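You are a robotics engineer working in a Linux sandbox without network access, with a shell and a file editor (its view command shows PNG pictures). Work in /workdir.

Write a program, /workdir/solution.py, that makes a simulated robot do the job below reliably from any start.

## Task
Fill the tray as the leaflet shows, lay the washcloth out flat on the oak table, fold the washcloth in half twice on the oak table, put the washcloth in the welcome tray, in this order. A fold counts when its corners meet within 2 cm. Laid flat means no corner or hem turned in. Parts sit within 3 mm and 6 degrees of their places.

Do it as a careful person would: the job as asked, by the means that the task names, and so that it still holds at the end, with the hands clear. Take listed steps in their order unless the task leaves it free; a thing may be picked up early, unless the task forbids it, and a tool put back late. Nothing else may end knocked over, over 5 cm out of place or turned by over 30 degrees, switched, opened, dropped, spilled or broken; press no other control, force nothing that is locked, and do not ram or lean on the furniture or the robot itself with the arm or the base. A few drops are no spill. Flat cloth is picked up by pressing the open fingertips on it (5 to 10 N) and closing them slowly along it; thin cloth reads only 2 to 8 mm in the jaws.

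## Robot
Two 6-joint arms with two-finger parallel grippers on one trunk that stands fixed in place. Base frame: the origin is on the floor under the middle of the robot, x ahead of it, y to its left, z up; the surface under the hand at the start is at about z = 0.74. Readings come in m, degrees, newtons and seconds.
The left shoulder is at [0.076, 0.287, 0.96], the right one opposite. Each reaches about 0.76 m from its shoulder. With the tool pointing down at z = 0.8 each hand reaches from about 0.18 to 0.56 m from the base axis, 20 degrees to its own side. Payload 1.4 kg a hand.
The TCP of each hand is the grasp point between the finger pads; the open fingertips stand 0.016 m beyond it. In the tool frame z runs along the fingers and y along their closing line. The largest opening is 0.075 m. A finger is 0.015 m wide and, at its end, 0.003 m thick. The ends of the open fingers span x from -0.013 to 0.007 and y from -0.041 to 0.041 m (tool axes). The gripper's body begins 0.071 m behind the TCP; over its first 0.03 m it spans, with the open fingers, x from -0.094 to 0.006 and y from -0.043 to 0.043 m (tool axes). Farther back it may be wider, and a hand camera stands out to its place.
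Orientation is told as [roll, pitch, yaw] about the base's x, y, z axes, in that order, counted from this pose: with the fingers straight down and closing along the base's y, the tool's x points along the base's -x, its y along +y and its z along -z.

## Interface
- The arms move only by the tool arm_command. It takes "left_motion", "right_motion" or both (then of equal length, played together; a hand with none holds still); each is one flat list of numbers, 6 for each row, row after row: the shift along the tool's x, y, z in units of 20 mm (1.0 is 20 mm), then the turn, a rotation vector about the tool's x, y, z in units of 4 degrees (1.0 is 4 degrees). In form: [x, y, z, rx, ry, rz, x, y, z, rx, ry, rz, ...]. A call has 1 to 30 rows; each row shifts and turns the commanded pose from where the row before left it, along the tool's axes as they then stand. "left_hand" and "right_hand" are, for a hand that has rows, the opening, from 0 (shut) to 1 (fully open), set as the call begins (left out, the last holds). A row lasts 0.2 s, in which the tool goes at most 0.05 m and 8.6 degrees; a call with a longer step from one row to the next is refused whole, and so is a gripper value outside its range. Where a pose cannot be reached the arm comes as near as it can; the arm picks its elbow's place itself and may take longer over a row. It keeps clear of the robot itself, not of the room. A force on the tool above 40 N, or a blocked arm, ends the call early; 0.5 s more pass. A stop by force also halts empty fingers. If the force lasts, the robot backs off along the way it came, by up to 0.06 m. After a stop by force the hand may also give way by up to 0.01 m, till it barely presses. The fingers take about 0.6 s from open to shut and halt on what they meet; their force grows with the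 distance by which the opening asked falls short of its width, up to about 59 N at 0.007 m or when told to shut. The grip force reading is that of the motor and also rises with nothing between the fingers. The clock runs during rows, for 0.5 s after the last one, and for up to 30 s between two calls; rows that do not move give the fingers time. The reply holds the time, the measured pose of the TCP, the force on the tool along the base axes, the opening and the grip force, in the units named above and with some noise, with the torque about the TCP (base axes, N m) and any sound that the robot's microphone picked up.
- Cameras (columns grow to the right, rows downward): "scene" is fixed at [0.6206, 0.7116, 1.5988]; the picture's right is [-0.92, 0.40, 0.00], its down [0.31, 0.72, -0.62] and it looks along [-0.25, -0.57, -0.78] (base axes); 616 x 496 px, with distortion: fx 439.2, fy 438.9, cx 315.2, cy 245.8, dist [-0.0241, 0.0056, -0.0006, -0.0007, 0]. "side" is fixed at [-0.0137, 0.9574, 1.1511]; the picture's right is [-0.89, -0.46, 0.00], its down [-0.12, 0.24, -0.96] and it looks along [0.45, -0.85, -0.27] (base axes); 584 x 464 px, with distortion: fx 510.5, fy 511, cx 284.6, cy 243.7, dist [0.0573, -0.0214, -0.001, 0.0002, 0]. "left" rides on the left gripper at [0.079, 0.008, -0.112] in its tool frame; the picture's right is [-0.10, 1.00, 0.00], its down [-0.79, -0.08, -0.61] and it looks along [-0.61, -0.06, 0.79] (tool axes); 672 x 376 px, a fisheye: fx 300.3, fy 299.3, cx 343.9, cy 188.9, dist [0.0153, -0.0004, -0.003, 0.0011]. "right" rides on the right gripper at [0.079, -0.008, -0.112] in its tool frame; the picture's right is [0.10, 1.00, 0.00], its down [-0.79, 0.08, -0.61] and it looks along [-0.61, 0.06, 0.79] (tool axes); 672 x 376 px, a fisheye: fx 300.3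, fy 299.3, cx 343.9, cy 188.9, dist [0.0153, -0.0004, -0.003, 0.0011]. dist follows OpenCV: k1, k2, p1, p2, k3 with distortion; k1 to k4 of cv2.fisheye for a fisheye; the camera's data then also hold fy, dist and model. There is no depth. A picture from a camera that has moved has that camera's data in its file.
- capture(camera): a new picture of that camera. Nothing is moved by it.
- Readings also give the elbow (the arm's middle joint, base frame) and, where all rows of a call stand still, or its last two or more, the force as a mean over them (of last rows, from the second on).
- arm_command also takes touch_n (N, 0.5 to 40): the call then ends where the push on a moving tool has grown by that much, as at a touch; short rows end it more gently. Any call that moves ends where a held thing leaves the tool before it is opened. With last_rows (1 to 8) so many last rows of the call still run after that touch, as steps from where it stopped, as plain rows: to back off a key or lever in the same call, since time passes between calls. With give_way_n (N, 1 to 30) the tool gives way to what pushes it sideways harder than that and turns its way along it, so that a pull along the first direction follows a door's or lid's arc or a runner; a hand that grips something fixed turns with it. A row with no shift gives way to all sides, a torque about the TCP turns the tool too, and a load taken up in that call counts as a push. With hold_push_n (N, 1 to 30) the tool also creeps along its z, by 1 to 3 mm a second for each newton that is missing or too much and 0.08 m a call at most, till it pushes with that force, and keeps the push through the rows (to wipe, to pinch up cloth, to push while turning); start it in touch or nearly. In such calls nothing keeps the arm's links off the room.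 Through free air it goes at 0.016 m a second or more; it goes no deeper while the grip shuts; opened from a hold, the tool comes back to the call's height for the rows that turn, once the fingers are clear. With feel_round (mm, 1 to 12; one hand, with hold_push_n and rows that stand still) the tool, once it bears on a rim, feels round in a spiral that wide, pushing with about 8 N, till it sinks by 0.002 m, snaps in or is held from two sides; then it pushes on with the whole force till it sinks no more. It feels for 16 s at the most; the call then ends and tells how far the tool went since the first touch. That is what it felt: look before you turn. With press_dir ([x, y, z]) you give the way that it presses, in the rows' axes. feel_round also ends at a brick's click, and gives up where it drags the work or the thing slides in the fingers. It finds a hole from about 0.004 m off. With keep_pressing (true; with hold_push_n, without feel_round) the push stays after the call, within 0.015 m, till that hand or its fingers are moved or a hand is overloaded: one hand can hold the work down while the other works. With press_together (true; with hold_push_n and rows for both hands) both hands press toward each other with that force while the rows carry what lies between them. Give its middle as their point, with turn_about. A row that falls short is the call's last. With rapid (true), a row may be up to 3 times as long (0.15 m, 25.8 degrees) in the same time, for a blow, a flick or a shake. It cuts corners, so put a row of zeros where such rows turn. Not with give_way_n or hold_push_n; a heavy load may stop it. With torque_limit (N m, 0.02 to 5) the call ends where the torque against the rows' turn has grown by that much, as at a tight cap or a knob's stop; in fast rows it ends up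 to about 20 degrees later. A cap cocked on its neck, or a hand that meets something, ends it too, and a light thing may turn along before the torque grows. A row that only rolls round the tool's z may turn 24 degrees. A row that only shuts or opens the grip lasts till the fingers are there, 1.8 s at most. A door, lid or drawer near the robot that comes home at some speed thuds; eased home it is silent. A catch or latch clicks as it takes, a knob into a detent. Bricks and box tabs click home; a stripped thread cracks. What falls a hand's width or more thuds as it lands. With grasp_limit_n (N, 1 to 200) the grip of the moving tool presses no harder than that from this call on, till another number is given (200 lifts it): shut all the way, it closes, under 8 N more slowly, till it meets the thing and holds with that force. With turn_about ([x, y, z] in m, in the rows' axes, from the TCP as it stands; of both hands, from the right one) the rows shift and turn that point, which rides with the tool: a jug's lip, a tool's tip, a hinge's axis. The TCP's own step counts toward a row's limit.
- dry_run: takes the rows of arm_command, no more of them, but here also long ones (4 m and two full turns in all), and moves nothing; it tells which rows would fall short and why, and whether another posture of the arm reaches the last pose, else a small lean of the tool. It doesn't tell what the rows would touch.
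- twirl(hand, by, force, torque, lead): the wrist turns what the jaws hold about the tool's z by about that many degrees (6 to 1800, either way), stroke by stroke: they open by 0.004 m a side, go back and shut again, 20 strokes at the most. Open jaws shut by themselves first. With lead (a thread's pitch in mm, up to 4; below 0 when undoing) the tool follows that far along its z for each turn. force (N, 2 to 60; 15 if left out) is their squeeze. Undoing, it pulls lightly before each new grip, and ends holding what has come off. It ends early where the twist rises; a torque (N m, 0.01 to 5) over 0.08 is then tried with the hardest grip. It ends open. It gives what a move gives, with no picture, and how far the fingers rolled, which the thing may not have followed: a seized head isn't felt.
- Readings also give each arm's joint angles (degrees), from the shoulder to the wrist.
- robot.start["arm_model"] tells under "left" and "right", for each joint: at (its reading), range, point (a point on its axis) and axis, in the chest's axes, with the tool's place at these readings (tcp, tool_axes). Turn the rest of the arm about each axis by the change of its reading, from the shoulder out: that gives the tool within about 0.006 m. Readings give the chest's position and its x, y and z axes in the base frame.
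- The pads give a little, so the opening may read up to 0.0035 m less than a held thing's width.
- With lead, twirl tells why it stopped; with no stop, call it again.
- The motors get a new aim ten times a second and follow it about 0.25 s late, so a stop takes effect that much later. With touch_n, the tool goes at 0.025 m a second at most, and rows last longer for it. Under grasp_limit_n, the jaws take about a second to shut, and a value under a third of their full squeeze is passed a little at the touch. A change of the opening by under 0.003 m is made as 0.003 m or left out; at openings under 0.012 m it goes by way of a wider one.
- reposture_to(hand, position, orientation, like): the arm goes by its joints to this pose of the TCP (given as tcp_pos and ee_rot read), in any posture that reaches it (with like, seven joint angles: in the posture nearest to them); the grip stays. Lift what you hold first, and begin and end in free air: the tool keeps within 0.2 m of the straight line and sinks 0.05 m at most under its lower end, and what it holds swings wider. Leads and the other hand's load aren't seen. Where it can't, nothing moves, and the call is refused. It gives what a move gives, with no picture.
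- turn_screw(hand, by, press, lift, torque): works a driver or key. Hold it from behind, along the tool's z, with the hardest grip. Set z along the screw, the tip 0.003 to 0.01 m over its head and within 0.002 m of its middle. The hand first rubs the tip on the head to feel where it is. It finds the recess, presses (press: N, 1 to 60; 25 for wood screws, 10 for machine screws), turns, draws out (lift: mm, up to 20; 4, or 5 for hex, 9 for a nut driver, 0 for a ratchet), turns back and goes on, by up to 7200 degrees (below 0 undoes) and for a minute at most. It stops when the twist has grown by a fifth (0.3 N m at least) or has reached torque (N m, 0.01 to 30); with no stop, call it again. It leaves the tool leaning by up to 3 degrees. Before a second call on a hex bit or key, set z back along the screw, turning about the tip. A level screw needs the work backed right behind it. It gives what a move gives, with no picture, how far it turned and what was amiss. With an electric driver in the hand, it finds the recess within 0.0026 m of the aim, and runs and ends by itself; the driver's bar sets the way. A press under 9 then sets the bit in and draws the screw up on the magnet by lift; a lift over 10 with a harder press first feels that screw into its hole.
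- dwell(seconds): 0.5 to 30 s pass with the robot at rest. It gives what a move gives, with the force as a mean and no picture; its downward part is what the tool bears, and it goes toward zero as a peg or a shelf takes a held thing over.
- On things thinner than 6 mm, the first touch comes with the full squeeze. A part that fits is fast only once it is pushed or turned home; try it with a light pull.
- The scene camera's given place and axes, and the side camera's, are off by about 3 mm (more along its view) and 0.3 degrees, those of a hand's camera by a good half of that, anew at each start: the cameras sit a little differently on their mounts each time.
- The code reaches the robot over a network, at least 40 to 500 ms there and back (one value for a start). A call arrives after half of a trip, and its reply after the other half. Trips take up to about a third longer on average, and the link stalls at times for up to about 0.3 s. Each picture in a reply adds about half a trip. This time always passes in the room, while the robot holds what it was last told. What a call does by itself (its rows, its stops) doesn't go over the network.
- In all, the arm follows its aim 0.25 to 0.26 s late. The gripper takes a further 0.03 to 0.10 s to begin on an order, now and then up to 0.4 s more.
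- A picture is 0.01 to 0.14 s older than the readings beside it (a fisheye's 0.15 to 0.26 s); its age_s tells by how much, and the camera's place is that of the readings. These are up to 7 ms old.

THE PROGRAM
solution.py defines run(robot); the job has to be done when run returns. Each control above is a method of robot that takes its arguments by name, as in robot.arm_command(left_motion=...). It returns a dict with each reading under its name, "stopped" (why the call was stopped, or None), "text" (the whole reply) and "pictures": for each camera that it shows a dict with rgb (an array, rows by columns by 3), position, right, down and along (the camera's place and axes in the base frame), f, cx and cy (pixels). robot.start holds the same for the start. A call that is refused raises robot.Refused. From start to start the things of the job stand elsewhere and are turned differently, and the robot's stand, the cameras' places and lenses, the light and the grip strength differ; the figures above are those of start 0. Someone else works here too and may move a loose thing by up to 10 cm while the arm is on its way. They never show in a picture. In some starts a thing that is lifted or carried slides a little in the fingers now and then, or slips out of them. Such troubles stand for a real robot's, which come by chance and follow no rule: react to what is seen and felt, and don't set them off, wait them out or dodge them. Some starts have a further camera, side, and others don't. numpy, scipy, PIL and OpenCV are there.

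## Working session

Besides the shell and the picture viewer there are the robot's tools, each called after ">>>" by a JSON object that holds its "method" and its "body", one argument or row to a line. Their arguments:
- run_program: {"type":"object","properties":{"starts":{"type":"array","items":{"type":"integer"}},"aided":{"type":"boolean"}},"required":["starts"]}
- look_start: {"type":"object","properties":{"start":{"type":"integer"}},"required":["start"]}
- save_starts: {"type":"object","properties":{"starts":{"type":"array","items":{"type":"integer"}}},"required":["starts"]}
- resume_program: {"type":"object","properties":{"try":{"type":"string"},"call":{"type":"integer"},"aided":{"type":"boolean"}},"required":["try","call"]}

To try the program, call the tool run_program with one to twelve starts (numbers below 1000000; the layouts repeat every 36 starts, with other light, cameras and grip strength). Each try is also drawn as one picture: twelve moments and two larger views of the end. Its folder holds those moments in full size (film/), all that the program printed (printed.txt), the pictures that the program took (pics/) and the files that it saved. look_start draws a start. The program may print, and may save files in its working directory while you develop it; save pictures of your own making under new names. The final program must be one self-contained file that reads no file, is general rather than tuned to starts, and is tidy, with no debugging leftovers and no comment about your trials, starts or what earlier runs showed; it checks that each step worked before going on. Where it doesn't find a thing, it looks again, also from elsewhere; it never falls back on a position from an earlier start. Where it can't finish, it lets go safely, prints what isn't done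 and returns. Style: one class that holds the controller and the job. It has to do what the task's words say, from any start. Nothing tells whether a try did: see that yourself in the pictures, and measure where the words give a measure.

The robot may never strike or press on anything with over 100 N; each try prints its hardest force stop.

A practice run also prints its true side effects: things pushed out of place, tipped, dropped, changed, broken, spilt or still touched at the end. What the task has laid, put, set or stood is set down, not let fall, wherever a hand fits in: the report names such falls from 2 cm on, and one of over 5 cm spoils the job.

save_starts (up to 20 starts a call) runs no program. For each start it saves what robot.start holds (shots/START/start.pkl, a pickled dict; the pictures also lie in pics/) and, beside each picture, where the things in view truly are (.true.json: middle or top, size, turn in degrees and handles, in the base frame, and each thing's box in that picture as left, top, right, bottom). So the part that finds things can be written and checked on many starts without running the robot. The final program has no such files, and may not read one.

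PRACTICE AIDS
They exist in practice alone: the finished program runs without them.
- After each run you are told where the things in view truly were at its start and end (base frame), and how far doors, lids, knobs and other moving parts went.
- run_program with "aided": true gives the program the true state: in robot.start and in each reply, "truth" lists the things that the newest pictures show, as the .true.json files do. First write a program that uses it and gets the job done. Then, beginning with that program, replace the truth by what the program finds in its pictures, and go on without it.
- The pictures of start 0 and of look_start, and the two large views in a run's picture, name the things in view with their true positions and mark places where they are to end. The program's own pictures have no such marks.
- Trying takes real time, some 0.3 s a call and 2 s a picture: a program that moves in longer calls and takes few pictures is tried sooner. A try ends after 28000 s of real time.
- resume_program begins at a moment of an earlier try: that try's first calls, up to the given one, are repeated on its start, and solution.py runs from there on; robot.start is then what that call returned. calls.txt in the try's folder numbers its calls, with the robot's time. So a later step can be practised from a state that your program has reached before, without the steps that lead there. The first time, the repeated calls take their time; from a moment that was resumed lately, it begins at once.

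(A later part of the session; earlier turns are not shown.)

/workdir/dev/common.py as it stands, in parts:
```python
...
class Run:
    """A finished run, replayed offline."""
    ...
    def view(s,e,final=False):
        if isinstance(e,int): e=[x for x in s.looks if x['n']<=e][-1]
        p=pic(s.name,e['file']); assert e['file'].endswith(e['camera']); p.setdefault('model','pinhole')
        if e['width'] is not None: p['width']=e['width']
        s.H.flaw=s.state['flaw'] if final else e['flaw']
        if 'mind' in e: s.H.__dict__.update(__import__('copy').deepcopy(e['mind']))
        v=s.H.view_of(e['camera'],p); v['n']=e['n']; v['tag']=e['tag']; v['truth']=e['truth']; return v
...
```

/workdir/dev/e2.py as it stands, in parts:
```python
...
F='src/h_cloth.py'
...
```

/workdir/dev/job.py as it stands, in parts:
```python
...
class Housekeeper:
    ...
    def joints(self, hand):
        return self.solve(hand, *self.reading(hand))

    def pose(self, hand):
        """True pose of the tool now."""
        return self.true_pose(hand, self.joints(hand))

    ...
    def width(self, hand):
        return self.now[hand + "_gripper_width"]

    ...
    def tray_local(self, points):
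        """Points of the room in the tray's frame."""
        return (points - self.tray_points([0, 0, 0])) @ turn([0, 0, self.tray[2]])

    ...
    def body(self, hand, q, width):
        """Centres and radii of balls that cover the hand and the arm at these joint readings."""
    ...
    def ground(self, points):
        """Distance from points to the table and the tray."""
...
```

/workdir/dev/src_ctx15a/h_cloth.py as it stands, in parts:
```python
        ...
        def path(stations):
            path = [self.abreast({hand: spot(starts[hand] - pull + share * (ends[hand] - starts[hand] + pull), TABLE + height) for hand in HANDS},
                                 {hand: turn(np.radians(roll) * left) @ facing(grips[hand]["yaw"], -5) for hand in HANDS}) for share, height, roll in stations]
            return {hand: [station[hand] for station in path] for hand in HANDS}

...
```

```bash
cd /workdir/dev; cat src/h_cloth.py | sed -n 330,620p
```

```text
        """Stroke two corners of the open cloth outward, so that its hems straighten; False if the hands cannot."""
        outs = {hand: unit(corners[k] - corners.mean(0)) for hand, k in zip(HANDS, ends)}
        grips = self.pair({hand: self.pinches(hand, corners[k], 0, 0.012, range(-90, 90, 15)) for hand, k in zip(HANDS, ends)}, 0.012, 0.105)
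        if grips:
            for hand, grip in grips.items():
                grip["point"] = grip["point"] - 0.024 * outs[hand]
            self.hover(grips, 0.012)
            tracks = {}
            for hand, (place, tool) in self.press(grips, 0.004, 4).items():
                postures = self.joints_for(hand, place + np.outer((0.005, 0.01, 0.015, 0.02, 0.025, 0.025), outs[hand]), np.array([tool] * 6))
                tracks[hand] = np.array([self.bearing(hand, q, -4 * UP) for q in postures] + [postures[-1]])
            self.play(tracks)
            self.let_go(HANDS, 0.025)
            self.doubled = []
        return bool(grips)

    def drag(self, point, across, stations, height=0.004, opening=0.06):
        """Pinch the cloth with one hand and draw it through stations; False if no hand can."""
        grips = [grip for hand in HANDS for grip in self.pinches(hand, point, across, opening, range(-75, 76, 15))[:1]]
        if grips:
            grip = min(grips, key=lambda grip: grip["cost"] + 8 * size((np.array(stations) - self.arm[grip["hand"]]["base"])[:, :2]).max())
            hand = grip["hand"]
            self.hover({hand: grip}, opening)
            self.pinch({hand: grip}, height)
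            self.haul([{hand: self.by_tips(hand, station, grip["tool"])} for station in stations])
            self.let_go([hand], 0.06)
        return bool(grips)

    def nudge(self, outline, shift, ranks):
        """Draw the cloth along the table by a part of its outline that ranks first."""
        for k in np.argsort(ranks)[:120:10]:
            point = outline[k] + 0.03 * unit(outline.mean(0) - outline[k])
            if self.drag(point, heading(shift), [spot(point + share * shift, self.floor(point + share * shift) + rise)
                                                 for share, rise in ((0, 0.03), (0.3, 0.025), (0.7, 0.02), (1, 0.012))]):
                return

    def uncover(self, name):
        """Draw the cloth off a part that was last seen at its edge, or aside if a part is nowhere to be seen."""
        if self.clues or name in self.things and self.tray_local(self.middle(name))[1] < TRAY_HALF[1]:
            return
        outline = self.see_cloth(self.patch(self.site, 0.17))
        if name in self.things:
            gaps = self.gap(outline, self.things.keys() - {name})
            self.say("uncover", name, gaps.min())
            if gaps.min() < 0.006:
                self.nudge(outline, 0.07 * unit(spot(outline.mean(0) - self.middle(name), 0)), abs(gaps - 0.028))
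        else:
            shift = spot(self.site + [0, 0.06 * np.sign(self.site[1] - outline[:, 1].mean()), 0] - outline.mean(0), 0)
            self.say("uncover", name, shift)
            self.nudge(outline, shift, -outline @ shift)

    def tumble(self, outline):
        """Lift the cloth by a corner, so that it hangs open, and lay it down with its lowest corner on the right.

        Where layers lie on each other, a narrow pinch well inside a square corner takes the top one alone.
        The loose corners of a folded cloth are at its far left.
        """
        folded, tips = self.layers(outline, 0.04), self.tips(outline)
        layered = folded or 0.4 < enclosed(outline) / CLOTH ** 2 < 0.55
        ranks = [-tip["point"][:2].sum() if folded else abs(tip["angle"] - 90) / 300 if layered else tip["point"][1] for tip in tips]
        inset, *pinch = (0.052, 0.006, self.dice.uniform(0.034, 0.046)) if layered or self.doubled else (0.022, 0.002, 0.06)
        for k in np.argsort(ranks + self.dice.uniform(0, 0.05, len(tips))):
            point = tips[k]["point"] + inset * toward(tips[k]["inward"])
            top = self.site + [0, -0.09, 0.42]
            stations = [spot(point + share * (top - point), TABLE + height) for share, height in ((0, 0.06), (0.4, 0.2), (0.8, 0.34), (1, 0.42))]
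            stations += [self.site + [0, y, height] for y, height in ((-0.02, 0.3), (0.08, 0.16), (0.16, 0.05), (0.18, 0.012))]
            self.say("tumble", point)
            if self.drag(point, tips[k]["inward"] + 90, stations, *pinch):
                return

    def flatten(self):
        """Lay the cloth out flat at its site; returns its corners.

        It is spread by one hem after another for as long as that opens it further, and else tumbled.
        """
        last, best, idle, strokes = None, 0, 0, []
        for attempt in range(3 * self.patience):
            outline = self.see_cloth(self.patch(self.site, 0.17))
            (corners, fault), share = self.square(outline), enclosed(outline) / CLOTH ** 2
            self.report("seen", outline, fault)
            placed = fault < 0.06 and abs(heading(corners[3] - corners[0])) < 15 and self.near_grips(corners)
            if placed and fault < 0.012 + 0.001 * min(attempt, 8):
                return corners
            with self.attempt(self.abandon_cloth):
                if placed and strokes:
                    self.say("smooth", self.smooth(corners, strokes.pop(0)))
                    continue
                idle = 0 if share > best + 0.05 else idle + (last == "spread")
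                best = max(best, share)
                hems = self.hems(outline)[:6]
                plans = [(cost + self.dice.uniform(0, 0.2 + 0.6 * idle), self.plan_spread(one, two)) for cost, one, two in hems]
                _, plan = min(((cost + (0.4 if share > 0.87 else 0.1) * plan["cost"], plan) for cost, plan in plans if plan),
                              key=lambda pair: pair[0], default=(0, None))
                self.say("hems", " ".join(f"{c:.1f}/{p['cost'] if p else 99:.1f}" for c, p in plans))
                shift = self.site + [0.02, 0, 0] - spot((outline.min(0) + outline.max(0)) / 2, TABLE)
                stuck = idle > (0 if share < 0.55 else 3 if share < 0.87 else 6) or self.folded and self.layers(outline, 0.04)
                if last != "nudge" and not stuck and size(shift) > 0.03 and hems and not plans[0][1]:
                    last = "nudge"
                    self.say("nudge", shift)
                    self.nudge(outline, shift, -outline @ shift)
                elif plan and not stuck:
                    last, strokes = "spread", [(0, 1), (3, 2)]
                    self.say("spread", plan["way"], *[np.r_[g["tip"]["point"][:2] * 1000, g["yaw"], g["end"]].round() for g in plan["grips"].values()])
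                    self.spread(**plan)
                else:
                    last = "tumble"
                    self.tumble(outline)
                    best = 0
        raise RuntimeError("the washcloth does not lie flat")

    # ------------------------------------------------------------------ folding and stowing the cloth

    def near_grips(self, corners):
        """The pinches with which both hands take the near hem of the open cloth by its ends; None if they cannot."""
        left, options = unit(corners[0] - corners[1]), {}
        back = np.cross(UP, left)
        for hand, corner in zip(HANDS, corners):
            side = self.arm[hand]["side"]
            options[hand] = [grip for grip in self.pinches(hand, corner - 0.014 * back + 0.018 * side * left, heading(back), 0.033, (0, -15, 15))
                             if abs(grip["yaw"] - heading(left) + 90 - 90 * side) < 20]
        return self.pair(options, 0.033)

    def fold_over(self, corners):
        """Fold the flat cloth's near hem onto its far one, with a hand at each corner.

        The top layer is laid a little to the left, since it takes the inner way round the second fold.
        """
        ahead, left = unit(corners[2:].sum(0) - corners[:2].sum(0)), unit(corners[0] - corners[1])
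        near, far, out = dict(zip(HANDS, corners[:2])), dict(zip(HANDS, corners[:1:-1])), dict(zip(HANDS, (left, -left)))
        grips = self.near_grips(corners)
        for hand, view in self.hover(grips, 0.033).items():
            found = self.corner(view, near[hand], np.cross(UP, left), out[hand], 0.02)
            if found is None:
                raise RuntimeError("the washcloth's corner is not where it was")
            grips[hand]["point"] = grips[hand]["point"] + found - near[hand]
        self.pinch(grips, least=0.003)
        self.folded = True
        self.report("pinched")
        starts = {hand: grip["point"] for hand, grip in grips.items()}
        pull = np.clip(starts["left"][0] / 2 + starts["right"][0] / 2 - 0.24, 0, None) * ahead
        far = {hand: far[hand] - pull for hand in HANDS}
        flaps = {"left": 0.032 * ahead + 0.018 * left, "right": 0.035 * ahead - 0.018 * left}
        ends, lags = {hand: far[hand] - flaps[hand] for hand in HANDS}, dict.fromkeys(HANDS, 0)

        def carry(stations, step):
            self.haul([self.abreast(
                {hand: spot(starts[hand] - pull + share * (ends[hand] - starts[hand] + pull), TABLE + height) + lags[hand] for hand in HANDS},
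                {hand: turn(np.radians(roll) * left) @ facing(grips[hand]["yaw"], -5) for hand in HANDS}) for share, height, roll in stations], step)

        carry(((0, 0.025, 0), (0.1, 0.05, 0), (0.3, 0.08, 7), (0.5, 0.088, 14), (0.7, 0.075, 25)), 0.02)
        for hand in HANDS:
            found = self.corner(self.look(hand), far[hand] - 0.01 * ahead, ahead, out[hand])
            self.spy.log[-1].update(found=found)
            if found is not None:
                far[hand], ends[hand] = found, found - flaps[hand]
        spare = size(ends["left"] - ends["right"]) - size(starts["left"] - starts["right"]) - 0.008
        ends = {hand: ends[hand] - spare / 2 * out[hand] + 0.007 * left for hand in HANDS}
        carry(((0.84, 0.05, 35), (0.93, 0.03, 35)), 0.015)
        pulling = (self.lag("left") - self.lag("right")) @ left / 2
        for hand in HANDS:
            view, point = self.look(hand), spot(far[hand] - 0.008 * out[hand], TABLE + 0.004)
            beyond = self.hem(view, point, ahead, 0.025), self.hem(view, point - CLOTH / 2 * ahead - 0.012 * out[hand] + 0.005 * UP, -ahead)
            self.say("bottom layer", hand, [b and round(b * 1000) for b in beyond])
            if None not in beyond:
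                ends[hand] = ends[hand] + np.clip(sum(beyond), -0.025, 0.012) * ahead
            lags[hand] = self.lag(hand) - pulling * out[hand]
        self.report("short")
        carry(((0.98, 0.026, 35), (1, 0.02, 35)), 0.01)
        self.report("over")
        self.let_go(HANDS, 0.05, 0.02 * ahead + 0.02 * UP)

    def fold_across(self, outline):
        """Fold the right end of the once folded cloth onto its left end, moving in line with the first fold.

        The outer finger is set just off the end, so that it scoops up both layers.
        """
        middle, ahead, left, _, length = self.box(outline)
        along = (outline - middle) @ left
        ends = [sum(outline[(abs(along - side * (length - 0.035)) < 0.02) & (way * (outline - middle) @ ahead > 0)].mean(0) / 2 for way in (1, -1))
                for side in (1, -1)]
        left = unit(ends[0] - ends[1])
        hand, ahead = "left", np.cross(left, UP)
        line = spot(middle + ((ends[0] - middle) @ ahead + 0.03) * ahead, TABLE + 0.004)
        grip = next((grip for grip in self.pinches(hand, line - (length - 0.019) * left, heading(left), 0.042) if abs(grip["yaw"]) < 90), None)
        if not grip:
            raise RuntimeError("the washcloth's end is out of reach")
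        beyond = self.hem(self.hover({hand: grip}, 0.042)[hand], line - length * left, -left, 0.02)
        if beyond is None:
            raise RuntimeError("the washcloth's end is not where it was")
        grip["point"] = grip["point"] - beyond * left
        start = self.pinch({hand: grip}, 0.003, 0.0046)[hand]
        self.report("pinched")
        hem = line + ((start - line) @ ahead + 0.001) * ahead + (length - 0.008) * left

        def carry(stations, step, lag=0):
            self.haul([{hand: self.by_tips(hand, spot(start + share * (hem - 0.027 * left - start), TABLE + height) + lag,
                                           turn(-np.radians(roll) * ahead) @ grip["tool"])} for share, height, roll in stations], step)

        carry(((0.1, 0.045, 0), (0.3, 0.085, 9), (0.5, 0.1, 18), (0.7, 0.085, 32), (0.84, 0.062, 45), (0.93, 0.036, 45)), 0.018)
        beyond = self.hem(self.look(hand), hem + 0.005 * ahead, left, 0.03)
        self.say("left hem", beyond, self.lag(hand) * 1000)
        hem = hem + (beyond or 0) * left
        carry(((0.99, 0.033, 45), (1, 0.025, 45)), 0.01, self.lag(hand))
        self.report("over")
        self.let_go([hand], 0.035, 0.02 * left + 0.02 * UP)

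    def layers(self, outline, leeway):
        """How many times a cloth with this outline is neatly folded: 2, 1, or else 0; corners that miss each other make it larger."""
        middle, ahead, left, _, length = self.box(outline)
        depth = max(np.ptp(outline[side * (outline - middle) @ left > length - 0.045] @ ahead) for side in (1, -1))
        if depth < 0.138 or enclosed(outline) < 1.7 * depth * length:
            return 0
        if 0.14 < 2 * length and max(depth, 2 * length) < 0.158 + leeway:
            return 2
        return int(0.285 < 2 * length < 0.318 + leeway and depth < 0.153 + leeway)

    def fold_twice(self):
        """Lay the cloth out flat and fold it twice, beginning anew where a fold goes wrong."""
        done = tries = 0
        for attempt in range(2 * self.patience):
            corners = None if done else self.flatten()
            with self.attempt(self.abandon_cloth):
                self.fold_across(outline) if done else self.fold_over(corners)
            outline = self.see_cloth(self.patch((0.45, self.site[1] + 0.07 * done), (0.1, 0.17 - 0.07 * done)), 0.008 + 0.004 * done)
            count = self.layers(outline, 0.0005 * max(attempt - 5, 0))
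            self.report(f"fold{done + 1}", outline, np.array(self.box(outline)[3:]) * 2000, count)
            if count == 2 and done:
                return
            tries = tries + 1 if done else 0
            done = int(count == 1 and tries < 3)
        raise RuntimeError("the washcloth is not folded")

    def draw_in(self, outline, thickness):
        """Take the folded cloth by its closed fold, all layers at this thickness, and draw it over the rim into the tray's bay.

        The hand leans back over the cloth on the way, which keeps the layers from sliding on each other.
        """
        middle, ahead, left, _, length = self.box(outline)
        point, frame = middle - (length - 0.043) * left + 0.012 * UP, turn([0, 0, self.tray[2]])
        bay = self.tray_points([BAY[0], 0, BAY_FLOOR])
        x, y, _ = (point - bay) @ frame
        stations = [(point + 0.012 * UP - 0.01 * left, 0, 10)] * int(y > 0.15) + [(bay + frame @ [share * x, run, rise], -swing * x, 40) for share, run, rise, swing in (
            (0.4, 0.24, 0.045, 180), (0.05, 0.19, 0.065, 100), (0, 0.13, 0.065, 20), (0, 0.05, 0.055, 0), (0, 0.01, 0.035, 0),
            (0, -0.02, 0.015, 0)) if run < max(y - 0.02, -0.01)]

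        def poses(grip):
            square = turn(np.radians(-heading(ahead)) * UP) @ grip["tool"]
            return [(station, frame @ turn(np.radians(yaw) * UP) @ turn([-np.radians(roll), 0, 0]) @ square) for station, yaw, roll in stations]

        grips = [grip for hand in HANDS for grip in self.pinches(hand, point, heading(left), JAW, (0, -15, 15)) if abs(grip["yaw"]) < 90]
        for grip in grips:
            station, tool = poses(grip)[-1]
            grip["cost"] += 6 * size(twist(self.by_tips(grip["hand"], station, tool)[1] @ tool.T)) + 8 * size((bay - self.arm[grip["hand"]]["base"])[:2])
        if not grips:
            raise RuntimeError("the washcloth's fold is out of reach")
        grip = min(grips, key=lambda grip: grip["cost"])
        hand = grip["hand"]
        beyond = self.hem(self.hover({hand: grip}, JAW)[hand], point - 0.043 * left, -left, 0.02)
        if beyond is None:
            raise RuntimeError("the washcloth's fold is not where it was")
        grip["point"] = point - beyond * left
        self.pinch({hand: grip}, 0.006, thickness)
        self.report("pinched", None, hand, np.degrees(np.arcsin(grip["tool"][2, 0])), x, y)
        self.haul([{hand: self.by_tips(hand, *pose)} for pose in poses(grip)], 0.015)
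        self.report("in", None, np.degrees(twist(self.pose(hand)[1] @ poses(grip)[-1][1].T)).round())
        self.let_go([hand], 0.06)

    def stow(self):
        """Put the folded cloth into the tray's bay."""
        about = self.patch((0.45, self.site[1] + 0.07), 0.1)
        for attempt in range(self.patience):
            self.refind_tray()
            outline = self.see_cloth(about, 0.018 if attempt else 0.012)
            beyond = (abs(self.tray_local(outline)[:, :2] - (BAY[0], 0)) - BAY[1:]).max()
            self.report("stowed" if attempt else "before", outline, np.array(self.box(outline)[3:]) * 2000, beyond, heading(self.box(outline)[1]))
            if beyond < 0.004 * attempt:
                return
            with self.attempt(self.abandon_cloth):
                self.draw_in(outline, 0.0125 - 0.0007 * attempt)
                about = self.patch(self.tray_points([BAY[0], 0, 0]), 0.11)
        raise RuntimeError("the washcloth is not in the tray")
```

```bash
cd /workdir/dev; cat stops.py | head -30; python3 stops.py 075 | cut -c1-220; cat > t153.py <<'E'
from common import *
import sys,glob
for d in sorted(glob.glob(f'/workdir/runs/{sys.argv[1]}*')):
    if not os.path.exists(d+'/log.pkl'): continue
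    L=pickle.load(open(d+'/log.pkl','rb'))['log']; last=None; out=[]; ln=0; tag=''
    for e in L:
        T=[t for t in e.get('truth') or [] if t['name']=='welcome tray' and 'top' in t]
        if T:
            p=np.array(T[0]['top'][:2])
            if last is not None and np.linalg.norm(p-last)>0.003: out.append(f"[{ln}-{e['n']} {e.get('tag')}] {np.round((p-last)*1000).astype(int).tolist()}")
            last=p; ln=e['n']
    print(os.path.basename(d),'; '.join(out))
E
python3 t153.py 075; python3 t153.py 073
```

```text
import sys
from common import *
import job as jb
for d in sorted(sum([glob.glob(f'/workdir/runs/{a}_*') for a in sys.argv[1].split(',')],[])):
    if not os.path.exists(d+'/log.pkl'): continue
    R=Run(os.path.basename(d)); H=R.H
    for e in R.log:
        r=e.get('reply') or {}
        if e.get('error'): print(R.name,e['n'],'ERR',e['error'][:150])
        if e['kind']!='arm_command' or not r: continue
        H.now=r; why=r['stopped'] or next((k[:5]+v for k,v in r.items() if 'out of reach' in k),None)
        if why and 'as was asked' not in why and 'it sank' not in why:
            B=[H.body(h,H.joints(h),H.width(h)) for h in jb.HANDS]
            print(R.name[4:],e['n'],e.get('tag'),why[:125],'| apart %.0f'%(H.apart(*B)*1000),*[np.round(r[h+'_tcp_pos'],2) for h in jb.HANDS])
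            if 'body' in why:
                h='left' if why[0]=='l' else 'right'; q=H.joints(h); P,rad=H.body(h,q,H.width(h)); t=H.trunk(h,q,P,H.joints(jb.OTHER[h]))-jb.GUARD-rad
                print('      trunk %.0f at'%(t.min()*1000),t.argmin(),P[t.argmin()],'q',np.degrees(q).round(),'rot',r[h+'_ee_rot'])
start384 728 flatten stopped in row 5 (left hand): the force on the tool passed its limit at 40 N (the readings are from after the stop); the comm | apart 88 [0.48 0.33 0.76] [0.49 0.12 0.78]
start387 497 flatten stopped in row 4 (left hand): the held thing left the tool; the commanded pose is now the measured one | apart 531 [0.48 0.21 0.78] [ 0.25 -0.5   1.02]
start387 693 flatten left row 22 (row 22: the arm would meet the other arm; short by 0.021 m and 6.0 degrees) | apart 75 [0.54 0.27 0.88] [0.36 0.15 0.95]
start387 712 flatten rightrow 8 (row 8: the arm would meet the robot's body; short by 0.002 m and 6.0 degrees) | apart 154 [0.51 0.22 0.8 ] [0.29 0.19 0.79]
      trunk -4 at 43 [0.167 0.226 0.885] q [ 67.  44. 103.  -3. 111. 118.] rot [40.2, 0.8, -56.9]
start387 713 flatten rightrow 1 (row 1: the arm would meet the robot's body; short by 0.005 m and 7.0 degrees) | apart 154 [0.51 0.22 0.8 ] [0.29 0.19 0.79]
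      trunk -4 at 43 [0.167 0.226 0.885] q [ 67.  44. 103.  -3. 111. 118.] rot [40.2, 0.9, -56.9]
start387 714 flatten rightrow 1 (row 1: the arm would meet the robot's body; short by 0.017 m and 7.0 degrees) | apart 153 [0.52 0.22 0.79] [0.29 0.19 0.79]
      trunk -4 at 43 [0.167 0.226 0.885] q [ 67.  44. 103.  -3. 111. 118.] rot [40.2, 0.9, -56.9]
start387 716 flatten rightrow 9 (row 9: the arm can't take that pose from this posture; short by 0.003 m and 5.0 degrees) | apart 12 [0.53 0.22 0.79] [0.28 0.19 0.79]
start387 718 flatten rightrow 1 (row 1: joint 4 at its end (1 is at the shoulder); short by 0.019 m and 1.0 degrees) | apart 25 [0.53 0.22 0.87] [0.28 0.19 0.8 ]
start387 719 flatten rightrow 1 (row 1: the arm can't take that pose from this posture; short by 0.008 m and 3.0 degrees) | apart 30 [0.53 0.22 0.87] [0.29 0.19 0.81]
start387 738 flatten rightrow 10 (row 10: the arm would meet the robot's body; short by 0.003 m and 7.0 degrees) | apart 148 [0.52 0.25 0.8 ] [0.29 0.22 0.78]
      trunk -14 at 43 [0.167 0.262 0.874] q [ 69.  50.  90.   8. 114. 117.] rot [39.2, -3.9, -56.2]
start387 739 flatten rightrow 1 (row 1: the arm would meet the robot's body; short by 0.004 m and 7.0 degrees) | apart 148 [0.52 0.25 0.81] [0.29 0.22 0.78]
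      trunk -14 at 43 [0.167 0.262 0.874] q [ 69.  50.  90.   8. 114. 117.] rot [39.2, -3.9, -56.2]
start387 740 flatten rightrow 1 (row 1: the arm would meet the robot's body; short by 0.013 m and 4.0 degrees) | apart 148 [0.53 0.25 0.8 ] [0.29 0.22 0.78]
      trunk -14 at 43 [0.167 0.262 0.874] q [ 69.  50.  90.   8. 114. 117.] rot [39.3, -3.9, -56.2]
start387 744 flatten rightrow 2 (row 2: the arm can't take that pose from this posture; short by 0.012 m and 2.0 degrees) | apart 57 [0.54 0.25 0.87] [0.32 0.19 0.84]
start388 152 seat vase stopped in row 6 (right hand): the held thing left the tool; the commanded pose is now the measured one | apart 537 [0.25 0.5  1.02] [ 0.62 -0.21  0.88]
start388 189 take vase stopped in row 3 (right hand): the held thing left the tool; the commanded pose is now the measured one | apart 545 [0.25 0.5  1.02] [ 0.6  -0.11  0.78]
start409 262 seat soap stopped in row 10 (right hand): the held thing left the tool; the commanded pose is now the measured one | apart 512 [0.25 0.5  1.02] [ 0.46 -0.23  0.86]
start410 315 flatten left row 4 (row 4: the arm would meet the robot's body; short by 0.006 m and 6.0 degrees) | apart 91 [0.19 0.16 0.8 ] [0.37 0.06 0.8 ]
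      trunk -23 at 38 [0.179 0.199 0.881] q [ 33.  -3. 155.  21.  86.  64.] rot [-8.3, 0.2, 30.7]
start410 316 flatten left row 1 (row 1: the arm would meet the robot's body; short by 0.005 m and 4.0 degrees) | apart 99 [0.19 0.16 0.8 ] [0.37 0.06 0.81]
      trunk -24 at 38 [0.179 0.199 0.881] q [ 33.  -3. 156.  20.  86.  64.] rot [-8.4, 0.3, 30.7]
start410 317 flatten left row 1 (row 1: the arm would meet the robot's body; short by 0.019 m and 1.0 degrees) | apart 91 [0.19 0.16 0.8 ] [0.38 0.06 0.79]
      trunk -24 at 38 [0.179 0.199 0.881] q [ 33.  -3. 156.  20.  86.  64.] rot [-8.4, 0.3, 30.7]
start410 319 flatten left row 5 (row 5: the arm would meet the other arm; short by 0.002 m and 6.0 degrees) | apart 50 [0.19 0.15 0.79] [0.38 0.06 0.79]
start412 452 stow rightrow 1 (row 1: the arm can't take that pose from this posture; short by 0.0 m and 3.0 degrees) | apart 447 [0.25 0.5  1.02] [ 0.38 -0.22  0.79]Traceback (most recent call last):
  File "/workdir/dev/t153.py", line 7, in <module>
    T=[t for t in e.get('truth') or [] if t['name']=='welcome tray' and 'top' in t]
                                          ~^^^^^^^^
TypeError: string indices must be integers, not 'str'
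Traceback (most recent call last):
  File "/workdir/dev/t153.py", line 7, in <module>
    T=[t for t in e.get('truth') or [] if t['name']=='welcome tray' and 'top' in t]
                                          ~^^^^^^^^
TypeError: string indices must be integers, not 'str'
```

```bash
cd /workdir/dev; cat devtools.py | head -120; grep -n "" ../runs/075_start387/notes.txt | cut -c1-150 | tail -75
```

```text
import pickle, time, traceback, copy
NAMES = {'yellow flask': 'monoi flask', 'pink flask': 'lotion flask', 'blue flask': 'bath salts flask', 'vase': 'bud vase', 'flower': 'tiare flower', 'soap': 'guest soap', 'block': 'flower block'}
HALF = {'vase': .024, 'flower': .0335, 'soap': .012, 'block': .014}


def view_truth(H, name):
    T = H.spy.log[-1].get("truth") or {}
    if NAMES[name] in T and "welcome tray" in H.spy.truth:
        t = H.spy.truth["welcome tray"]
        return H.tray_points((np.array(T[NAMES[name]]["centre"]) - spot(t["centre"], TABLE)) @ turn([0, 0, np.radians(t["yaw"] + 90)]))



RESUME = None


class Spy:
    """Development only: logs every call."""

    def __init__(self, robot):
        self.inner, self.start, self.log, self.calls = robot, robot.start, [], 0
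        self.truth = {}
        self.note(robot.start)

    def note(self, reply):
        fresh = {t["name"] + (" top" if "top" in t else ""): t for t in reply.get("truth") or []}
        self.truth.update(fresh)
        return fresh

    def __getattr__(self, name):
        def call(**args):
            self.calls += 1
            try:
                reply = getattr(self.inner, name)(**args)
            except Exception as error:
                self.log.append(dict(n=self.calls, kind=name, args=args, error=str(error)))
                raise
            self.log.append(dict(n=self.calls, kind=name, args=args, truth=self.note(reply),
                                 reply={k: v for k, v in reply.items() if k not in ("pictures", "truth", "arm_model")}))
            return reply
        call.__name__ = name
        return self.inner.Refused if name == "Refused" else call


class Dev(Housekeeper):
    def __init__(self, robot):
        spy = Spy(robot)
        self.spy, self.tag = spy, ""
        self.notes = open("notes.txt", "w")
        self.first_truth = robot.start.get("truth")
        super().__init__(spy)

    def say(self, *what):
        text = " ".join(np.array2string(w, precision=4, suppress_small=True, max_line_width=200) if isinstance(w, np.ndarray)
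                        else f"{w:.4g}" if isinstance(w, float) else str(w) for w in what)
        print(f"[{self.spy.calls} t={self.now['t']:.0f}]", text, file=self.notes, flush=True)

    def look(self, camera):
        view = super().look(camera)
        self.spy.log[-1].update(tag=self.tag, flaw={h: f.copy() for h, f in self.flaw.items()}, width=view.get("width"),
                                tray=None if self.tray is None else np.array(self.tray), camera=camera, mind=self.mind())
        view["n"] = self.spy.calls
        return view

    def mind(self):
        return copy.deepcopy({k: v for k, v in self.__dict__.items() if k in ("things", "seated", "load", "busy", "tray", "site", "edge")})

    def take(self, plan):
        self.tag = "take " + plan["name"]
        return super().take(plan)

    def insert(self, plan):
        self.tag = "seat " + plan["name"]
        return super().insert(plan)

    def set_down(self, plan, **k):
        self.tag = "lay " + plan["name"]
        return super().set_down(plan, **k)

    def flatten(self):
        self.tag = "flatten"
        return super().flatten()

    def survey(self):
        self.tag = "survey"
        super().survey()
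        self.say("missing", [n for n in PARTS if n not in self.things])

    def stow(self):
        print("folded", spread_of(self)[-1], "t", round(self.now["t"]), end=" ")
        self.tag = "stow"
        super().stow()
        print("stowed", spread_of(self)[-1], end=" ")

    def clear_site(self):
        self.look("scene")
        print("parts", *[self.true_offset(n).astype(int) for n in ORDER], "t", round(self.now["t"]), end=" ")
        self.tag = "clear"
        return super().clear_site()

    def put_block_back(self):
        self.tag = "tidy"
        return super().put_block_back()

    def fold_over(self, *a):
        self.tag = "fold1"
        return super().fold_over(*a)

    def fold_across(self, *a):
        self.tag = "fold2"
        return super().fold_across(*a)

    def true_offset(self, name):
        """truth: centre of a part from its seat, mm, and tilt"""
        T = self.spy.truth
        if NAMES[name] not in T: return None
        t = T["welcome tray"]
        c = (np.array(T[NAMES[name]]["centre"]) - spot(t["centre"], TABLE)) @ turn([0, 0, np.radians(t["yaw"] + 90)])
        return np.r_[(c - PARTS[name]["seat"] - HALF.get(name, .039) * UP) * 1000, T[NAMES[name]]["tilt"]].round()

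194:[632 t=1247] pinched [7.5, 7.3]
195:[635 t=1253] taut 0.2492
196:[645 t=1275] seen 0.2562 open 0.55 area 0.5226 [[520, 78, 3], [266, -17, 11], [412, 150, 8], [300, 260, 7]]
197:[645 t=1275] hems 4.4/6.1 4.8/6.1 5.0/7.1 5.1/0.4 5.7/4.6 5.8/0.9
198:[645 t=1275] spread 1 [515.  79. -11.  45.] [268. -15. -34.  75.]
199:[649 t=1284] tip again True [-0.1873  1.8262  2.    ]
200:[649 t=1284] tip again True [2.7742 0.0883 2.    ]
201:[653 t=1296] pinched [4.1, 8.5]
202:[656 t=1304] taut 0.24
203:[669 t=1336] seen inf open 0.68 area 0.6557 [[553, 246, 16], [538, -36, 7], [376, 116, 8], [274, 182, 7]]
204:[669 t=1336] hems 1.7/99.0 2.2/5.5 3.2/99.0 4.6/99.0 5.3/4.3 7.7/0.8
205:[669 t=1336] spread 1 [552. 246.  64.  45.] [563. -35. -15. -15.]
206:[673 t=1344] tip again True [0.4334 2.456  2.    ]
207:[673 t=1344] tip again True [10.0401  3.4039  2.    ]
208:[677 t=1357] pinched [4.1, 6.6]
209:[681 t=1365] taut 0.2674
210:[692 t=1393] seen inf open 0.71 area 0.6873 [[544, 244, 19], [505, -31, 6], [349, 127, 8], [257, 223, 7]]
211:[692 t=1393] hems 3.0/4.7 2.6/15.9 3.1/5.2 5.4/99.0 5.6/3.4 9.6/1.8
212:[692 t=1393] spread -1 [ 549.  246. -114.  -15.] [255. 221. -54.  30.]
213:[693 t=1400] TROUBLE the left arm was stopped on its way
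214:[703 t=1419] seen inf open 0.71 area 0.6738 [[544, 244, 19], [505, -31, 6], [349, 127, 8], [257, 223, 7]]
215:[703 t=1419] hems 2.9/4.4 3.3/4.7 3.7/3.5 6.0/99.0 7.1/1.8 8.2/1.9
216:[703 t=1419] spread -1 [ 542.  243. -118.  -30.] [257. 220. -55.  30.]
217:[707 t=1432] tip again True [-2.3694  0.0537 18.    ]
218:[707 t=1432] tip again True [ 1.7135 -1.1848  2.    ]
219:[711 t=1442] pinched [4.1, 4.3]
220:[712 t=1444] TROUBLE the washcloth is no longer held as it was: row 8 (row 8: the arm would meet the robot's body; short by 0.002 m and 6.0 degree
221:[729 t=1475] seen 0.1057 open 0.7 area 0.674 [[546, 250, 23], [486, -18, 15], [300, 137, 8], [268, 256, 4]]
222:[729 t=1475] hems 3.5/6.1 4.7/4.8 4.3/2.6 5.7/3.3 8.1/2.0 9.8/2.5
223:[729 t=1475] spread -1 [ 551.  260. -107.  -15.] [270. 253. -48.  45.]
224:[733 t=1489] tip again True [-6.0027  1.8116 36.    ]
225:[733 t=1489] tip again True [ 1.3806 -0.447   2.    ]
226:[737 t=1498] pinched [3.2, 4.1]
227:[738 t=1501] TROUBLE the washcloth is no longer held as it was: row 10 (row 10: the arm would meet the robot's body; short by 0.003 m and 7.0 degr
228:[757 t=1537] seen 0.1085 open 0.67 area 0.6546 [[525, 265, 23], [471, -10, 6], [298, 159, 8], [265, 274, 3]]
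229:[757 t=1537] hems 3.7/5.1 4.7/3.3 3.7/6.5 3.9/3.6 7.6/2.4 9.5/3.4
230:[757 t=1537] tumble [0.4856 0.0017 0.744 ]
231:[763 t=1552] pinched [6.3]
232:[774 t=1578] seen inf open 0.37 area 0.3547 [[468, 165, 3], [399, 384, 3], [427, 151, 29], [377, 92, 3]]
233:[774 t=1578] hems 3.9/0.3 4.5/7.0 4.6/0.4 5.7/8.3 7.6/5.7 8.4/3.9
234:[774 t=1578] spread -1 [351. 346. -14. -45.] [375.  47.  61.  45.]
235:[778 t=1589] tip again True [ 0.7956 -3.607   2.    ]
236:[778 t=1589] tip again True [1.7265 0.9278 2.    ]
237:[782 t=1597] pinched [6.6, 7.3]
238:[786 t=1605] taut 0.2707
239:[796 t=1630] seen inf open 0.54 area 0.5192 [[485, 80, 3], [293, 303, 3], [432, 118, 3], [322, -58, 4]]
240:[796 t=1630] hems 2.3/5.2 3.4/8.7 4.1/5.5 4.7/0.9 4.9/6.9 6.0/0.9
241:[796 t=1630] spread 1 [293. 298.  94.  45.] [479.  79.   4. -30.]
242:[800 t=1640] tip again True [-1.7928  1.8641  2.    ]
243:[800 t=1640] tip again True [1.5985 1.3886 2.    ]
244:[804 t=1649] pinched [4.1, 7.1]
245:[807 t=1656] taut 0.2422
246:[818 t=1683] seen 0.02177 open 0.97 area 0.9267 [[555, -36, 7], [569, 248, 8], [281, 263, 3], [273, -34, 10]]
247:[827 t=1706] smooth True
248:[833 t=1716] seen 0.01397 open 1 area 0.9694 [[557, -36, 7], [568, 252, 7], [271, 265, 3], [264, -34, 8]]
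249:[841 t=1735] pinched [4.8, 4.4]
250:[842 t=1735] pinched open 0.96 area  [[550, -39, 6], [553, 259, 5], [285, 263, 14], [280, -36, 16]]
251:[847 t=1741] bottom layer left [1, 5]
252:[848 t=1741] bottom layer right [-14, -2]
253:[849 t=1741] short open 0.52 area  [[511, -42, 6], [520, 255, 6], [472, 263, 32], [464, -33, 29]]
254:[851 t=1744] over open 0.52 area  [[512, -42, 6], [522, 255, 7], [490, 266, 18], [464, -30, 21]]
255:[860 t=1765] fold1 [151.1274 316.6862] 1 open 0.52 area 0.4946 [[512, -42, 5], [523, 254, 4], [516, 262, 26], [511, -32, 15]]
256:[866 t=1776] pinched [4.9]
257:[867 t=1776] pinched open 0.49 area  [[504, -26, 11], [526, 245, 3], [522, 249, 23], [490, -42, 19]]
258:[869 t=1781] left hem -0.0125 [-0.5015  1.0691  2.2734]
259:[871 t=1783] over open 0.26 area  [[525, 213, 22], [527, 246, 3], [526, 251, 14], [524, 216, 42]]
260:[876 t=1790] fold2 [154.7896 152.0478] 2 open 0.27 area 0.2522 [[535, 229, 21], [527, 246, 3], [527, 251, 10], [537, 245, 19]]
261:[884 t=1802] before [158.6838 153.6577] 0.323 -6.482 open 0.27 area 0.2552 [[535, 229, 21], [527, 246, 3], [527, 251, 10], [537, 245, 19]]
262:[890 t=1816] pinched [14.5]
263:[891 t=1816] pinched left -5 0.1184 0.309 open 0.2 area  [[532, 225, 21], [522, 240, 3], [521, 244, 11], [531, 240, 20]]
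264:[894 t=1824] in [-1. -2. -1.] open 0.19 area  [[422, -105, 28], [408, -98, 9], [407, -96, 16], [420, -94, 24]]
265:[904 t=1843] stowed [156.4382 151.4832] -0.00836 7.812 open 0.27 area 0.2526 [[423, -97, 26], [409, -90, 9], [408, -87, 16], [421, -85, 22]]
266:[907 t=1846]   track block True [-8.   4.5  0. ] err [-4.9 -0.4 -0.6]
267:[907 t=1846] block [-8.0175  4.5041  0.    ] -1.03
268:[918 t=1876] inspect flower 0.9632 [ 0.3713 -1.9399  1.056 ] 0.2921
```

```bash
cd /workdir/dev; cat > t153.py <<'E'
from common import *
import sys,glob
for d in sorted(sum([glob.glob(f'/workdir/runs/{a}_*') for a in sys.argv[1].split(',')],[])):
    if not os.path.exists(d+'/log.pkl'): continue
    L=pickle.load(open(d+'/log.pkl','rb'))['log']; last=None; out=[]; ln=0; tag=''
    for e in L:
        T=(e.get('truth') or {}).get('welcome tray')
        if T:
            p=np.array(T['centre'][:2]+[T['yaw']/1000])
            if last is not None and np.linalg.norm(p-last)>0.003: out.append(f"[{ln}-{e['n']} {e.get('tag')}] {np.round((p-last)*1000).astype(int).tolist()}")
            last=p; ln=e['n']
    print(os.path.basename(d),'; '.join(out))
E
python3 t153.py 075,073,065; grep -n "" ../runs/075_start387/notes.txt | cut -c1-150 | sed -n 95,194p | grep -vE "tip again|hems|taut"
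```

```text
065_start10 
065_start11 
065_start18 
065_start2 
065_start21 [191-192 take flower] [1, 5, -2]
065_start23 [175-176 take flower] [2, 2, -1]
065_start25 
065_start29 
065_start3 
065_start30 
065_start34 
065_start8 
073_start361 [276-277 flatten] [-1, -3, 0]; [277-278 flatten] [-2, -4, 1]
073_start364 
073_start365 
073_start366 
073_start367 
073_start369 [177-178 take flower] [1, 3, -1]; [178-179 take flower] [3, 2, -2]
073_start372 
073_start373 [506-507 take flower] [1, 2, -2]
073_start374 
073_start375 
073_start380 
073_start392 
075_start382 
075_start384 [678-679 flatten] [6, -9, 4]; [679-680 flatten] [1, -4, 2]
075_start386 
075_start387 [180-181 take flower] [0, 3, -1]; [182-183 take flower] [-6, 9, -2]; [183-184 take flower] [-29, 5, 5]; [557-558 flatten] [0, -3, 1]
075_start388 
075_start396 [168-169 take flower] [2, 4, -2]
075_start408 
075_start409 
075_start410 [350-351 flatten] [-1, -3, -1]
075_start412 
075_start413 [175-176 take flower] [1, 2, -2]
075_start415 
95:[273 t=490] left -0.000202
96:[283 t=508] inspect flower 0.9231 [ 1.0937 -0.7458  0.2443] 0.9995
97:[283 t=508] plan soap True right 0.9686 pitch -24.92 yaw 1.987
98:[285 t=512]   track soap True [-0.3 -4.5  0. ] err [ 0.8 -5.2  0.2]
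99:[287 t=513]   track soap True [1.7 0.9 0. ] err [ 2.5 -4.3  0.2]
100:[295 t=524]   load 1 [0.2 0.  0.6] [-0.1  0.   0.2] w 51.2 
101:[298 t=528]   load 1 [ 0.2  0.1 -0.6] [-0.  -0.1  0. ] w 51.2 
102:[299 t=530]    miss [-0.3011  0.6007  2.4005]
103:[300 t=532]    true [ 1. -1. 11.  0.] -> [ 1. -1.  1.  0.]
104:[301 t=532] insert soap 0 at [-0.5103 -0.4174 -7.9324] 0.3837 1
105:[302 t=533]    true [ 1. -1.  1.  0.] -> [ 1. -1.  1.  0.]
106:[302 t=533] left 0.001836
107:[318 t=553] inspect flower 0.9447 [ 0.4507 -0.8298 -0.0329] 0.6783
108:[322 t=563]   track block True [ 5.  -7.5  0. ] err [ 6.8 -3.3 -0.6]
109:[328 t=576] seen inf open 0.3 area 0.2892 [[434, 253, 3], [450, 149, 3], [464, 104, 34], [309, 204, 3]]
111:[328 t=576] spread -1 [310. 200. -33. -45.] [472.  65.  97. -15.]
114:[337 t=605] pinched [5.4, 6.6]
116:[354 t=647] seen 0.06318 open 0.84 area 0.8147 [[545, 215, 3], [472, -59, 34], [308, -23, 9], [256, 253, 3]]
118:[354 t=647] nudge [0.0294 0.0213 0.    ]
119:[360 t=661] pinched [4.1]
120:[369 t=681] seen 0.07156 open 0.89 area 0.8691 [[589, 243, 4], [525, -40, 3], [356, 16, 9], [303, 291, 3]]
122:[369 t=681] spread -1 [307. 288. -55. -45.] [301.   3.  37.  45.]
125:[376 t=702] press more {'left': 3.9, 'right': 1.9000000000000004}
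126:[379 t=707] pinched [3.6, 8.7]
128:[392 t=736] seen 0.0429 open 0.89 area 0.8688 [[551, 219, 3], [478, -59, 31], [229, -30, 7], [260, 249, 3]]
129:[401 t=753] smooth True
130:[409 t=770] seen 0.01704 open 0.97 area 0.9568 [[540, 223, 3], [483, -57, 30], [215, -40, 6], [246, 255, 3]]
132:[409 t=770] spread -1 [245. 251. -49. -45.] [213. -40.  10.  15.]
135:[417 t=792] pinched [4.3, 6.3]
137:[434 t=835] seen 0.01622 open 0.97 area 0.9454 [[555, 244, 3], [550, -46, 23], [266, -48, 8], [263, 237, 3]]
138:[442 t=854] pinched [4.9, 4.8]
139:[443 t=854] pinched open 0.95 area  [[545, 247, 3], [545, -46, 14], [276, -52, 13], [278, 239, 17]]
140:[448 t=861] bottom layer left [-1, 9]
141:[449 t=861] bottom layer right [-18, 1]
142:[450 t=861] short open 0.52 area  [[513, 247, 3], [515, -47, 3], [469, -38, 28], [465, 252, 32]]
143:[452 t=864] over open 0.52 area  [[514, 247, 3], [515, -47, 3], [466, -39, 22], [487, 251, 21]]
144:[460 t=878] fold1 [149.2338 306.4771] 1 open 0.52 area 0.4886 [[514, 247, 3], [515, -47, 3], [512, -37, 15], [516, 253, 17]]
145:[460 t=878] TROUBLE the washcloth's end is out of reach
146:[467 t=885] fold2 [147.4146 306.3392] 1 open 0.52 area 0.4817 [[514, 247, 3], [515, -47, 3], [512, -37, 15], [516, 253, 17]]
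147:[467 t=885] TROUBLE the washcloth's end is out of reach
148:[478 t=914] fold2 [147.4057 305.2003] 1 open 0.52 area 0.4811 [[514, 247, 3], [515, -47, 3], [512, -37, 15], [516, 253, 17]]
149:[478 t=914] TROUBLE the washcloth's end is out of reach
150:[486 t=929] fold2 [152.081  303.1274] 1 open 0.52 area 0.4852 [[514, 247, 3], [515, -47, 3], [512, -37, 15], [516, 253, 17]]
151:[491 t=934] seen 0.1552 open 0.52 area 0.4992 [[514, 247, 3], [515, -47, 3], [512, -37, 15], [516, 253, 17]]
153:[491 t=934] tumble [0.4791 0.2185 0.744 ]
154:[497 t=946] pinched [0.0]
155:[497 t=946] TROUBLE the fingers have not caught enough of the washcloth
156:[506 t=960] seen 0.1619 open 0.5 area 0.4831 [[516, 252, 3], [521, -36, 3], [518, -27, 14], [516, 256, 14]]
158:[506 t=960] tumble [0.4761 0.2227 0.744 ]
159:[512 t=974] pinched [3.6]
160:[523 t=1000] seen inf open 0.39 area 0.3798 [[375, 226, 5], [362, 47, 3], [446, 113, 35], [456, 301, 3]]
162:[523 t=1000] spread -1 [378. 314. -84. -45.] [312.  31.  34.  45.]
165:[532 t=1019] pinched [7.7, 8.2]
167:[549 t=1061] seen inf open 0.52 area 0.5069 [[436, 221, 3], [352, -53, 3], [397, 40, 10], [345, 264, 10]]
169:[549 t=1061] spread 1 [432. 220.  34.  45.] [358. -53. -47. -30.]
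172:[557 t=1079] pinched [4.3, 0.0]
173:[557 t=1079] TROUBLE the fingers have not caught enough of the washcloth
174:[569 t=1102] seen inf open 0.53 area 0.5158 [[449, 221, 20], [396, -49, 3], [401, 48, 14], [367, 255, 12]]
176:[569 t=1102] tumble [0.3023 0.2224 0.744 ]
177:[575 t=1115] pinched [4.1]
178:[585 t=1138] seen inf open 0.41 area 0.3942 [[385, 257, 3], [373, 53, 3], [469, 120, 35], [423, 291, 11]]
180:[585 t=1138] spread -1 [381. 336. -76. -45.] [321.  44.  25.  45.]
183:[593 t=1158] pinched [4.8, 7.1]
185:[607 t=1188] seen inf open 0.46 area 0.4408 [[356, 211, 3], [336, -21, 3], [411, 18, 28], [332, 238, 10]]
187:[607 t=1188] tumble [0.3506 0.1937 0.744 ]
188:[613 t=1206] pinched [5.3]
189:[624 t=1229] seen inf open 0.32 area 0.3136 [[394, 51, 3], [322, 43, 17], [451, 209, 4], [430, 242, 3]]
191:[624 t=1229] spread -1 [412. 296. -85. -45.] [322.  44.  25.  45.]
194:[632 t=1247] pinched [7.5, 7.3]
```

```bash
cd /workdir/dev; grep -n "" ../runs/075_start387/notes.txt | cut -c1-150 | sed -n 52,95p; cat > t154.py <<'E'
from common import *
import sys, job as jb
from job import *
R=Run(sys.argv[1]); H=R.H; lo,hi=int(sys.argv[2]),int(sys.argv[3])
R.view(lo)
for e in R.log:
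    if lo<=e['n']<=hi and e.get('reply'):
        r=e['reply']; H.now=r
        if 'mind' in e: H.__dict__.update(e['mind'])
        h=sys.argv[4]; P,rad=H.body(h,H.joints(h),H.width(h)); g=H.ground(P)-rad; k=g.argmin(); kb=30+g[30:].argmin()
        T=e['truth'].get('welcome tray'); F=e['truth'].get('tiare flower')
        p,a=H.pose(h)
        print(e['n'],e['kind'][:3],'tcp',H.tray_local(p),'pitch %d'%np.degrees(np.arcsin(a[2,0])),'w %.0f'%(H.width(h)*1000),'F',r[h+'_ft_force'],'gap %.0f at %d, ball %.0f at %d'%(g[k]*1000,k,g[kb]*1000,kb),H.tray_local(P[kb]),T and T['centre'][:2],F and (F['centre'],F['tilt']))
E
python3 t154.py 075_start387 176 187 right
```

```text
52:[154 t=252] uncover flower 0.07605
53:[154 t=252] search flower
54:[158 t=262] plan flower True right 2.101 pitch -44.89 yaw 49.79
55:[161 t=277]   track flower True [ 0.4 -0.1  0. ] err [-3.5 -3.4 -0.5]
56:[163 t=278]   track flower False [0. 0. 0.] err [-29.4  15.7  -0.5]
57:[169 t=296] uncover flower 0.06425
58:[169 t=296] search flower
59:[174 t=312] plan flower False left 2.664 pitch -25 yaw -72.92
60:[177 t=327]   track flower True [-1.8  0.7  0. ] err [-4.2 -1.7  2.2]
61:[179 t=329]   track flower True [-0.1  1.6  0. ] err [-4.4 -0.2  2.2]
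62:[186 t=344] TROUBLE the flower has slipped from the jaws
63:[186 t=344] search flower
64:[190 t=353] plan flower False right 2.678 pitch 10 yaw -70.15
65:[193 t=373]   track flower True [5.8 1.6 0. ] err [-35.9  11.6  -0.6]
66:[195 t=375]   track flower True [-6.6 -0.9  0. ] err [-42.3  10.3  -0.6]
67:[204 t=389]   load 1 [0.2 0.5 0.1] [-0.  -0.   0.1] w 5.3 
68:[212 t=399]   track flower True [-3.5 -0.4  0. ] err [-31.9  10.5   0.1]
69:[212 t=399] plan flower True right 1.381 pitch -39.88 yaw 49.78
70:[214 t=405]   track flower True [-2.4  1.2  0. ] err [-34.7  11.6   0.1]
71:[216 t=407]   track flower True [ 0.2 -0.3  0. ] err [-34.   11.4   0.1]
72:[224 t=419]   load 1 [-0.1  0.6  0.1] [-0.1 -0.   0.1] w 39.4 
73:[228 t=426]   load 1 [-0.3  0.1  0. ] [-0.  -0.1  0. ] w 39.4 
74:[231 t=429]   load 1 [-0.1  0.   0.1] [-0.1 -0.   0.1] w 39.4 
75:[234 t=432]   load 2 [-2.1  0.2  1.8] [-0.2 -1.7  0.1] w 39.4 
76:[235 t=435]    miss [-1.7177 -0.312  -0.6857]
77:[236 t=436]    miss [ 0.1624 -0.6722  1.1079]
78:[237 t=438]    true [-0. -0. 38.  2.] -> [-0.  1. 23.  2.]
79:[238 t=438] insert flower 0 at [  0.5011   0.2551 -12.4175] 0.2101 0.9242
80:[239 t=440]    true [-0.  1. 23.  2.] -> [1. 1. 1. 2.]
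81:[239 t=440] left -8.351e-05
82:[249 t=455] inspect flower 0.9032 [1.5673 0.6611 0.0576] 6.039
83:[249 t=455] plan flower True right 0.9995 pitch -19.28 yaw 49.21
84:[251 t=460]   track flower True [ 1.6 -1.9  0. ] err [ 0.9 -1.4 -0.6]
85:[253 t=462]   track flower True [-0.6 -0.8  0. ] err [ 0.2 -2.2 -0.6]
86:[261 t=471]   load 1 [-0.2  0.4  0.3] [-0.2 -0.2  0.1] w 39.8 
87:[264 t=475]   load 1 [-0.5  0.1  0.2] [-0.1 -0.3  0. ] w 39.8 
88:[267 t=480]   load 2 [-1.3  0.1  1.5] [-0.1 -0.2 -0. ] w 39.8 
89:[268 t=483]    miss [-1.4912  0.1597 -1.3868]
90:[269 t=485]    miss [-1.9445 -0.8335 -0.3977]
91:[270 t=486]    miss [-0.3025  0.4732 -0.1376]
92:[271 t=488]    true [ 1. -2. 40.  0.] -> [ 1. -2. 22.  0.]
93:[272 t=488] insert flower 0 at [  0.5159  -0.861  -14.0655] 0.3431 0.8832
94:[273 t=490]    true [ 1. -2. 21.  0.] -> [ 1. -1.  1.  0.]
95:[273 t=490] left -0.000202
176 arm tcp [-0.177 -0.334  0.279] pitch -12 w 75 F [1.2, -0.8, 0.5] gap 242 at 0, ball 327 at 36 [-0.2   -0.346  0.369] [0.43, -0.175] ([0.391, -0.049, 0.751], 75)Traceback (most recent call last):
  File "/workdir/dev/t154.py", line 10, in <module>
    h=sys.argv[4]; P,rad=H.body(h,H.joints(h),H.width(h)); g=H.ground(P)-rad; k=g.argmin(); kb=30+g[30:].argmin()
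                                  ~~~~~~~~^^^
  File "/workdir/dev/job.py", line 290, in joints
    return self.solve(hand, *self.reading(hand))
                             ~~~~~~~~~~~~^^^^^^
  File "/workdir/dev/job.py", line 204, in reading
    roll, pitch, yaw = self.now[hand + "_ee_rot"]
                       ~~~~~~~~^^^^^^^^^^^^^^^^^^
KeyError: 'right_ee_rot'
```

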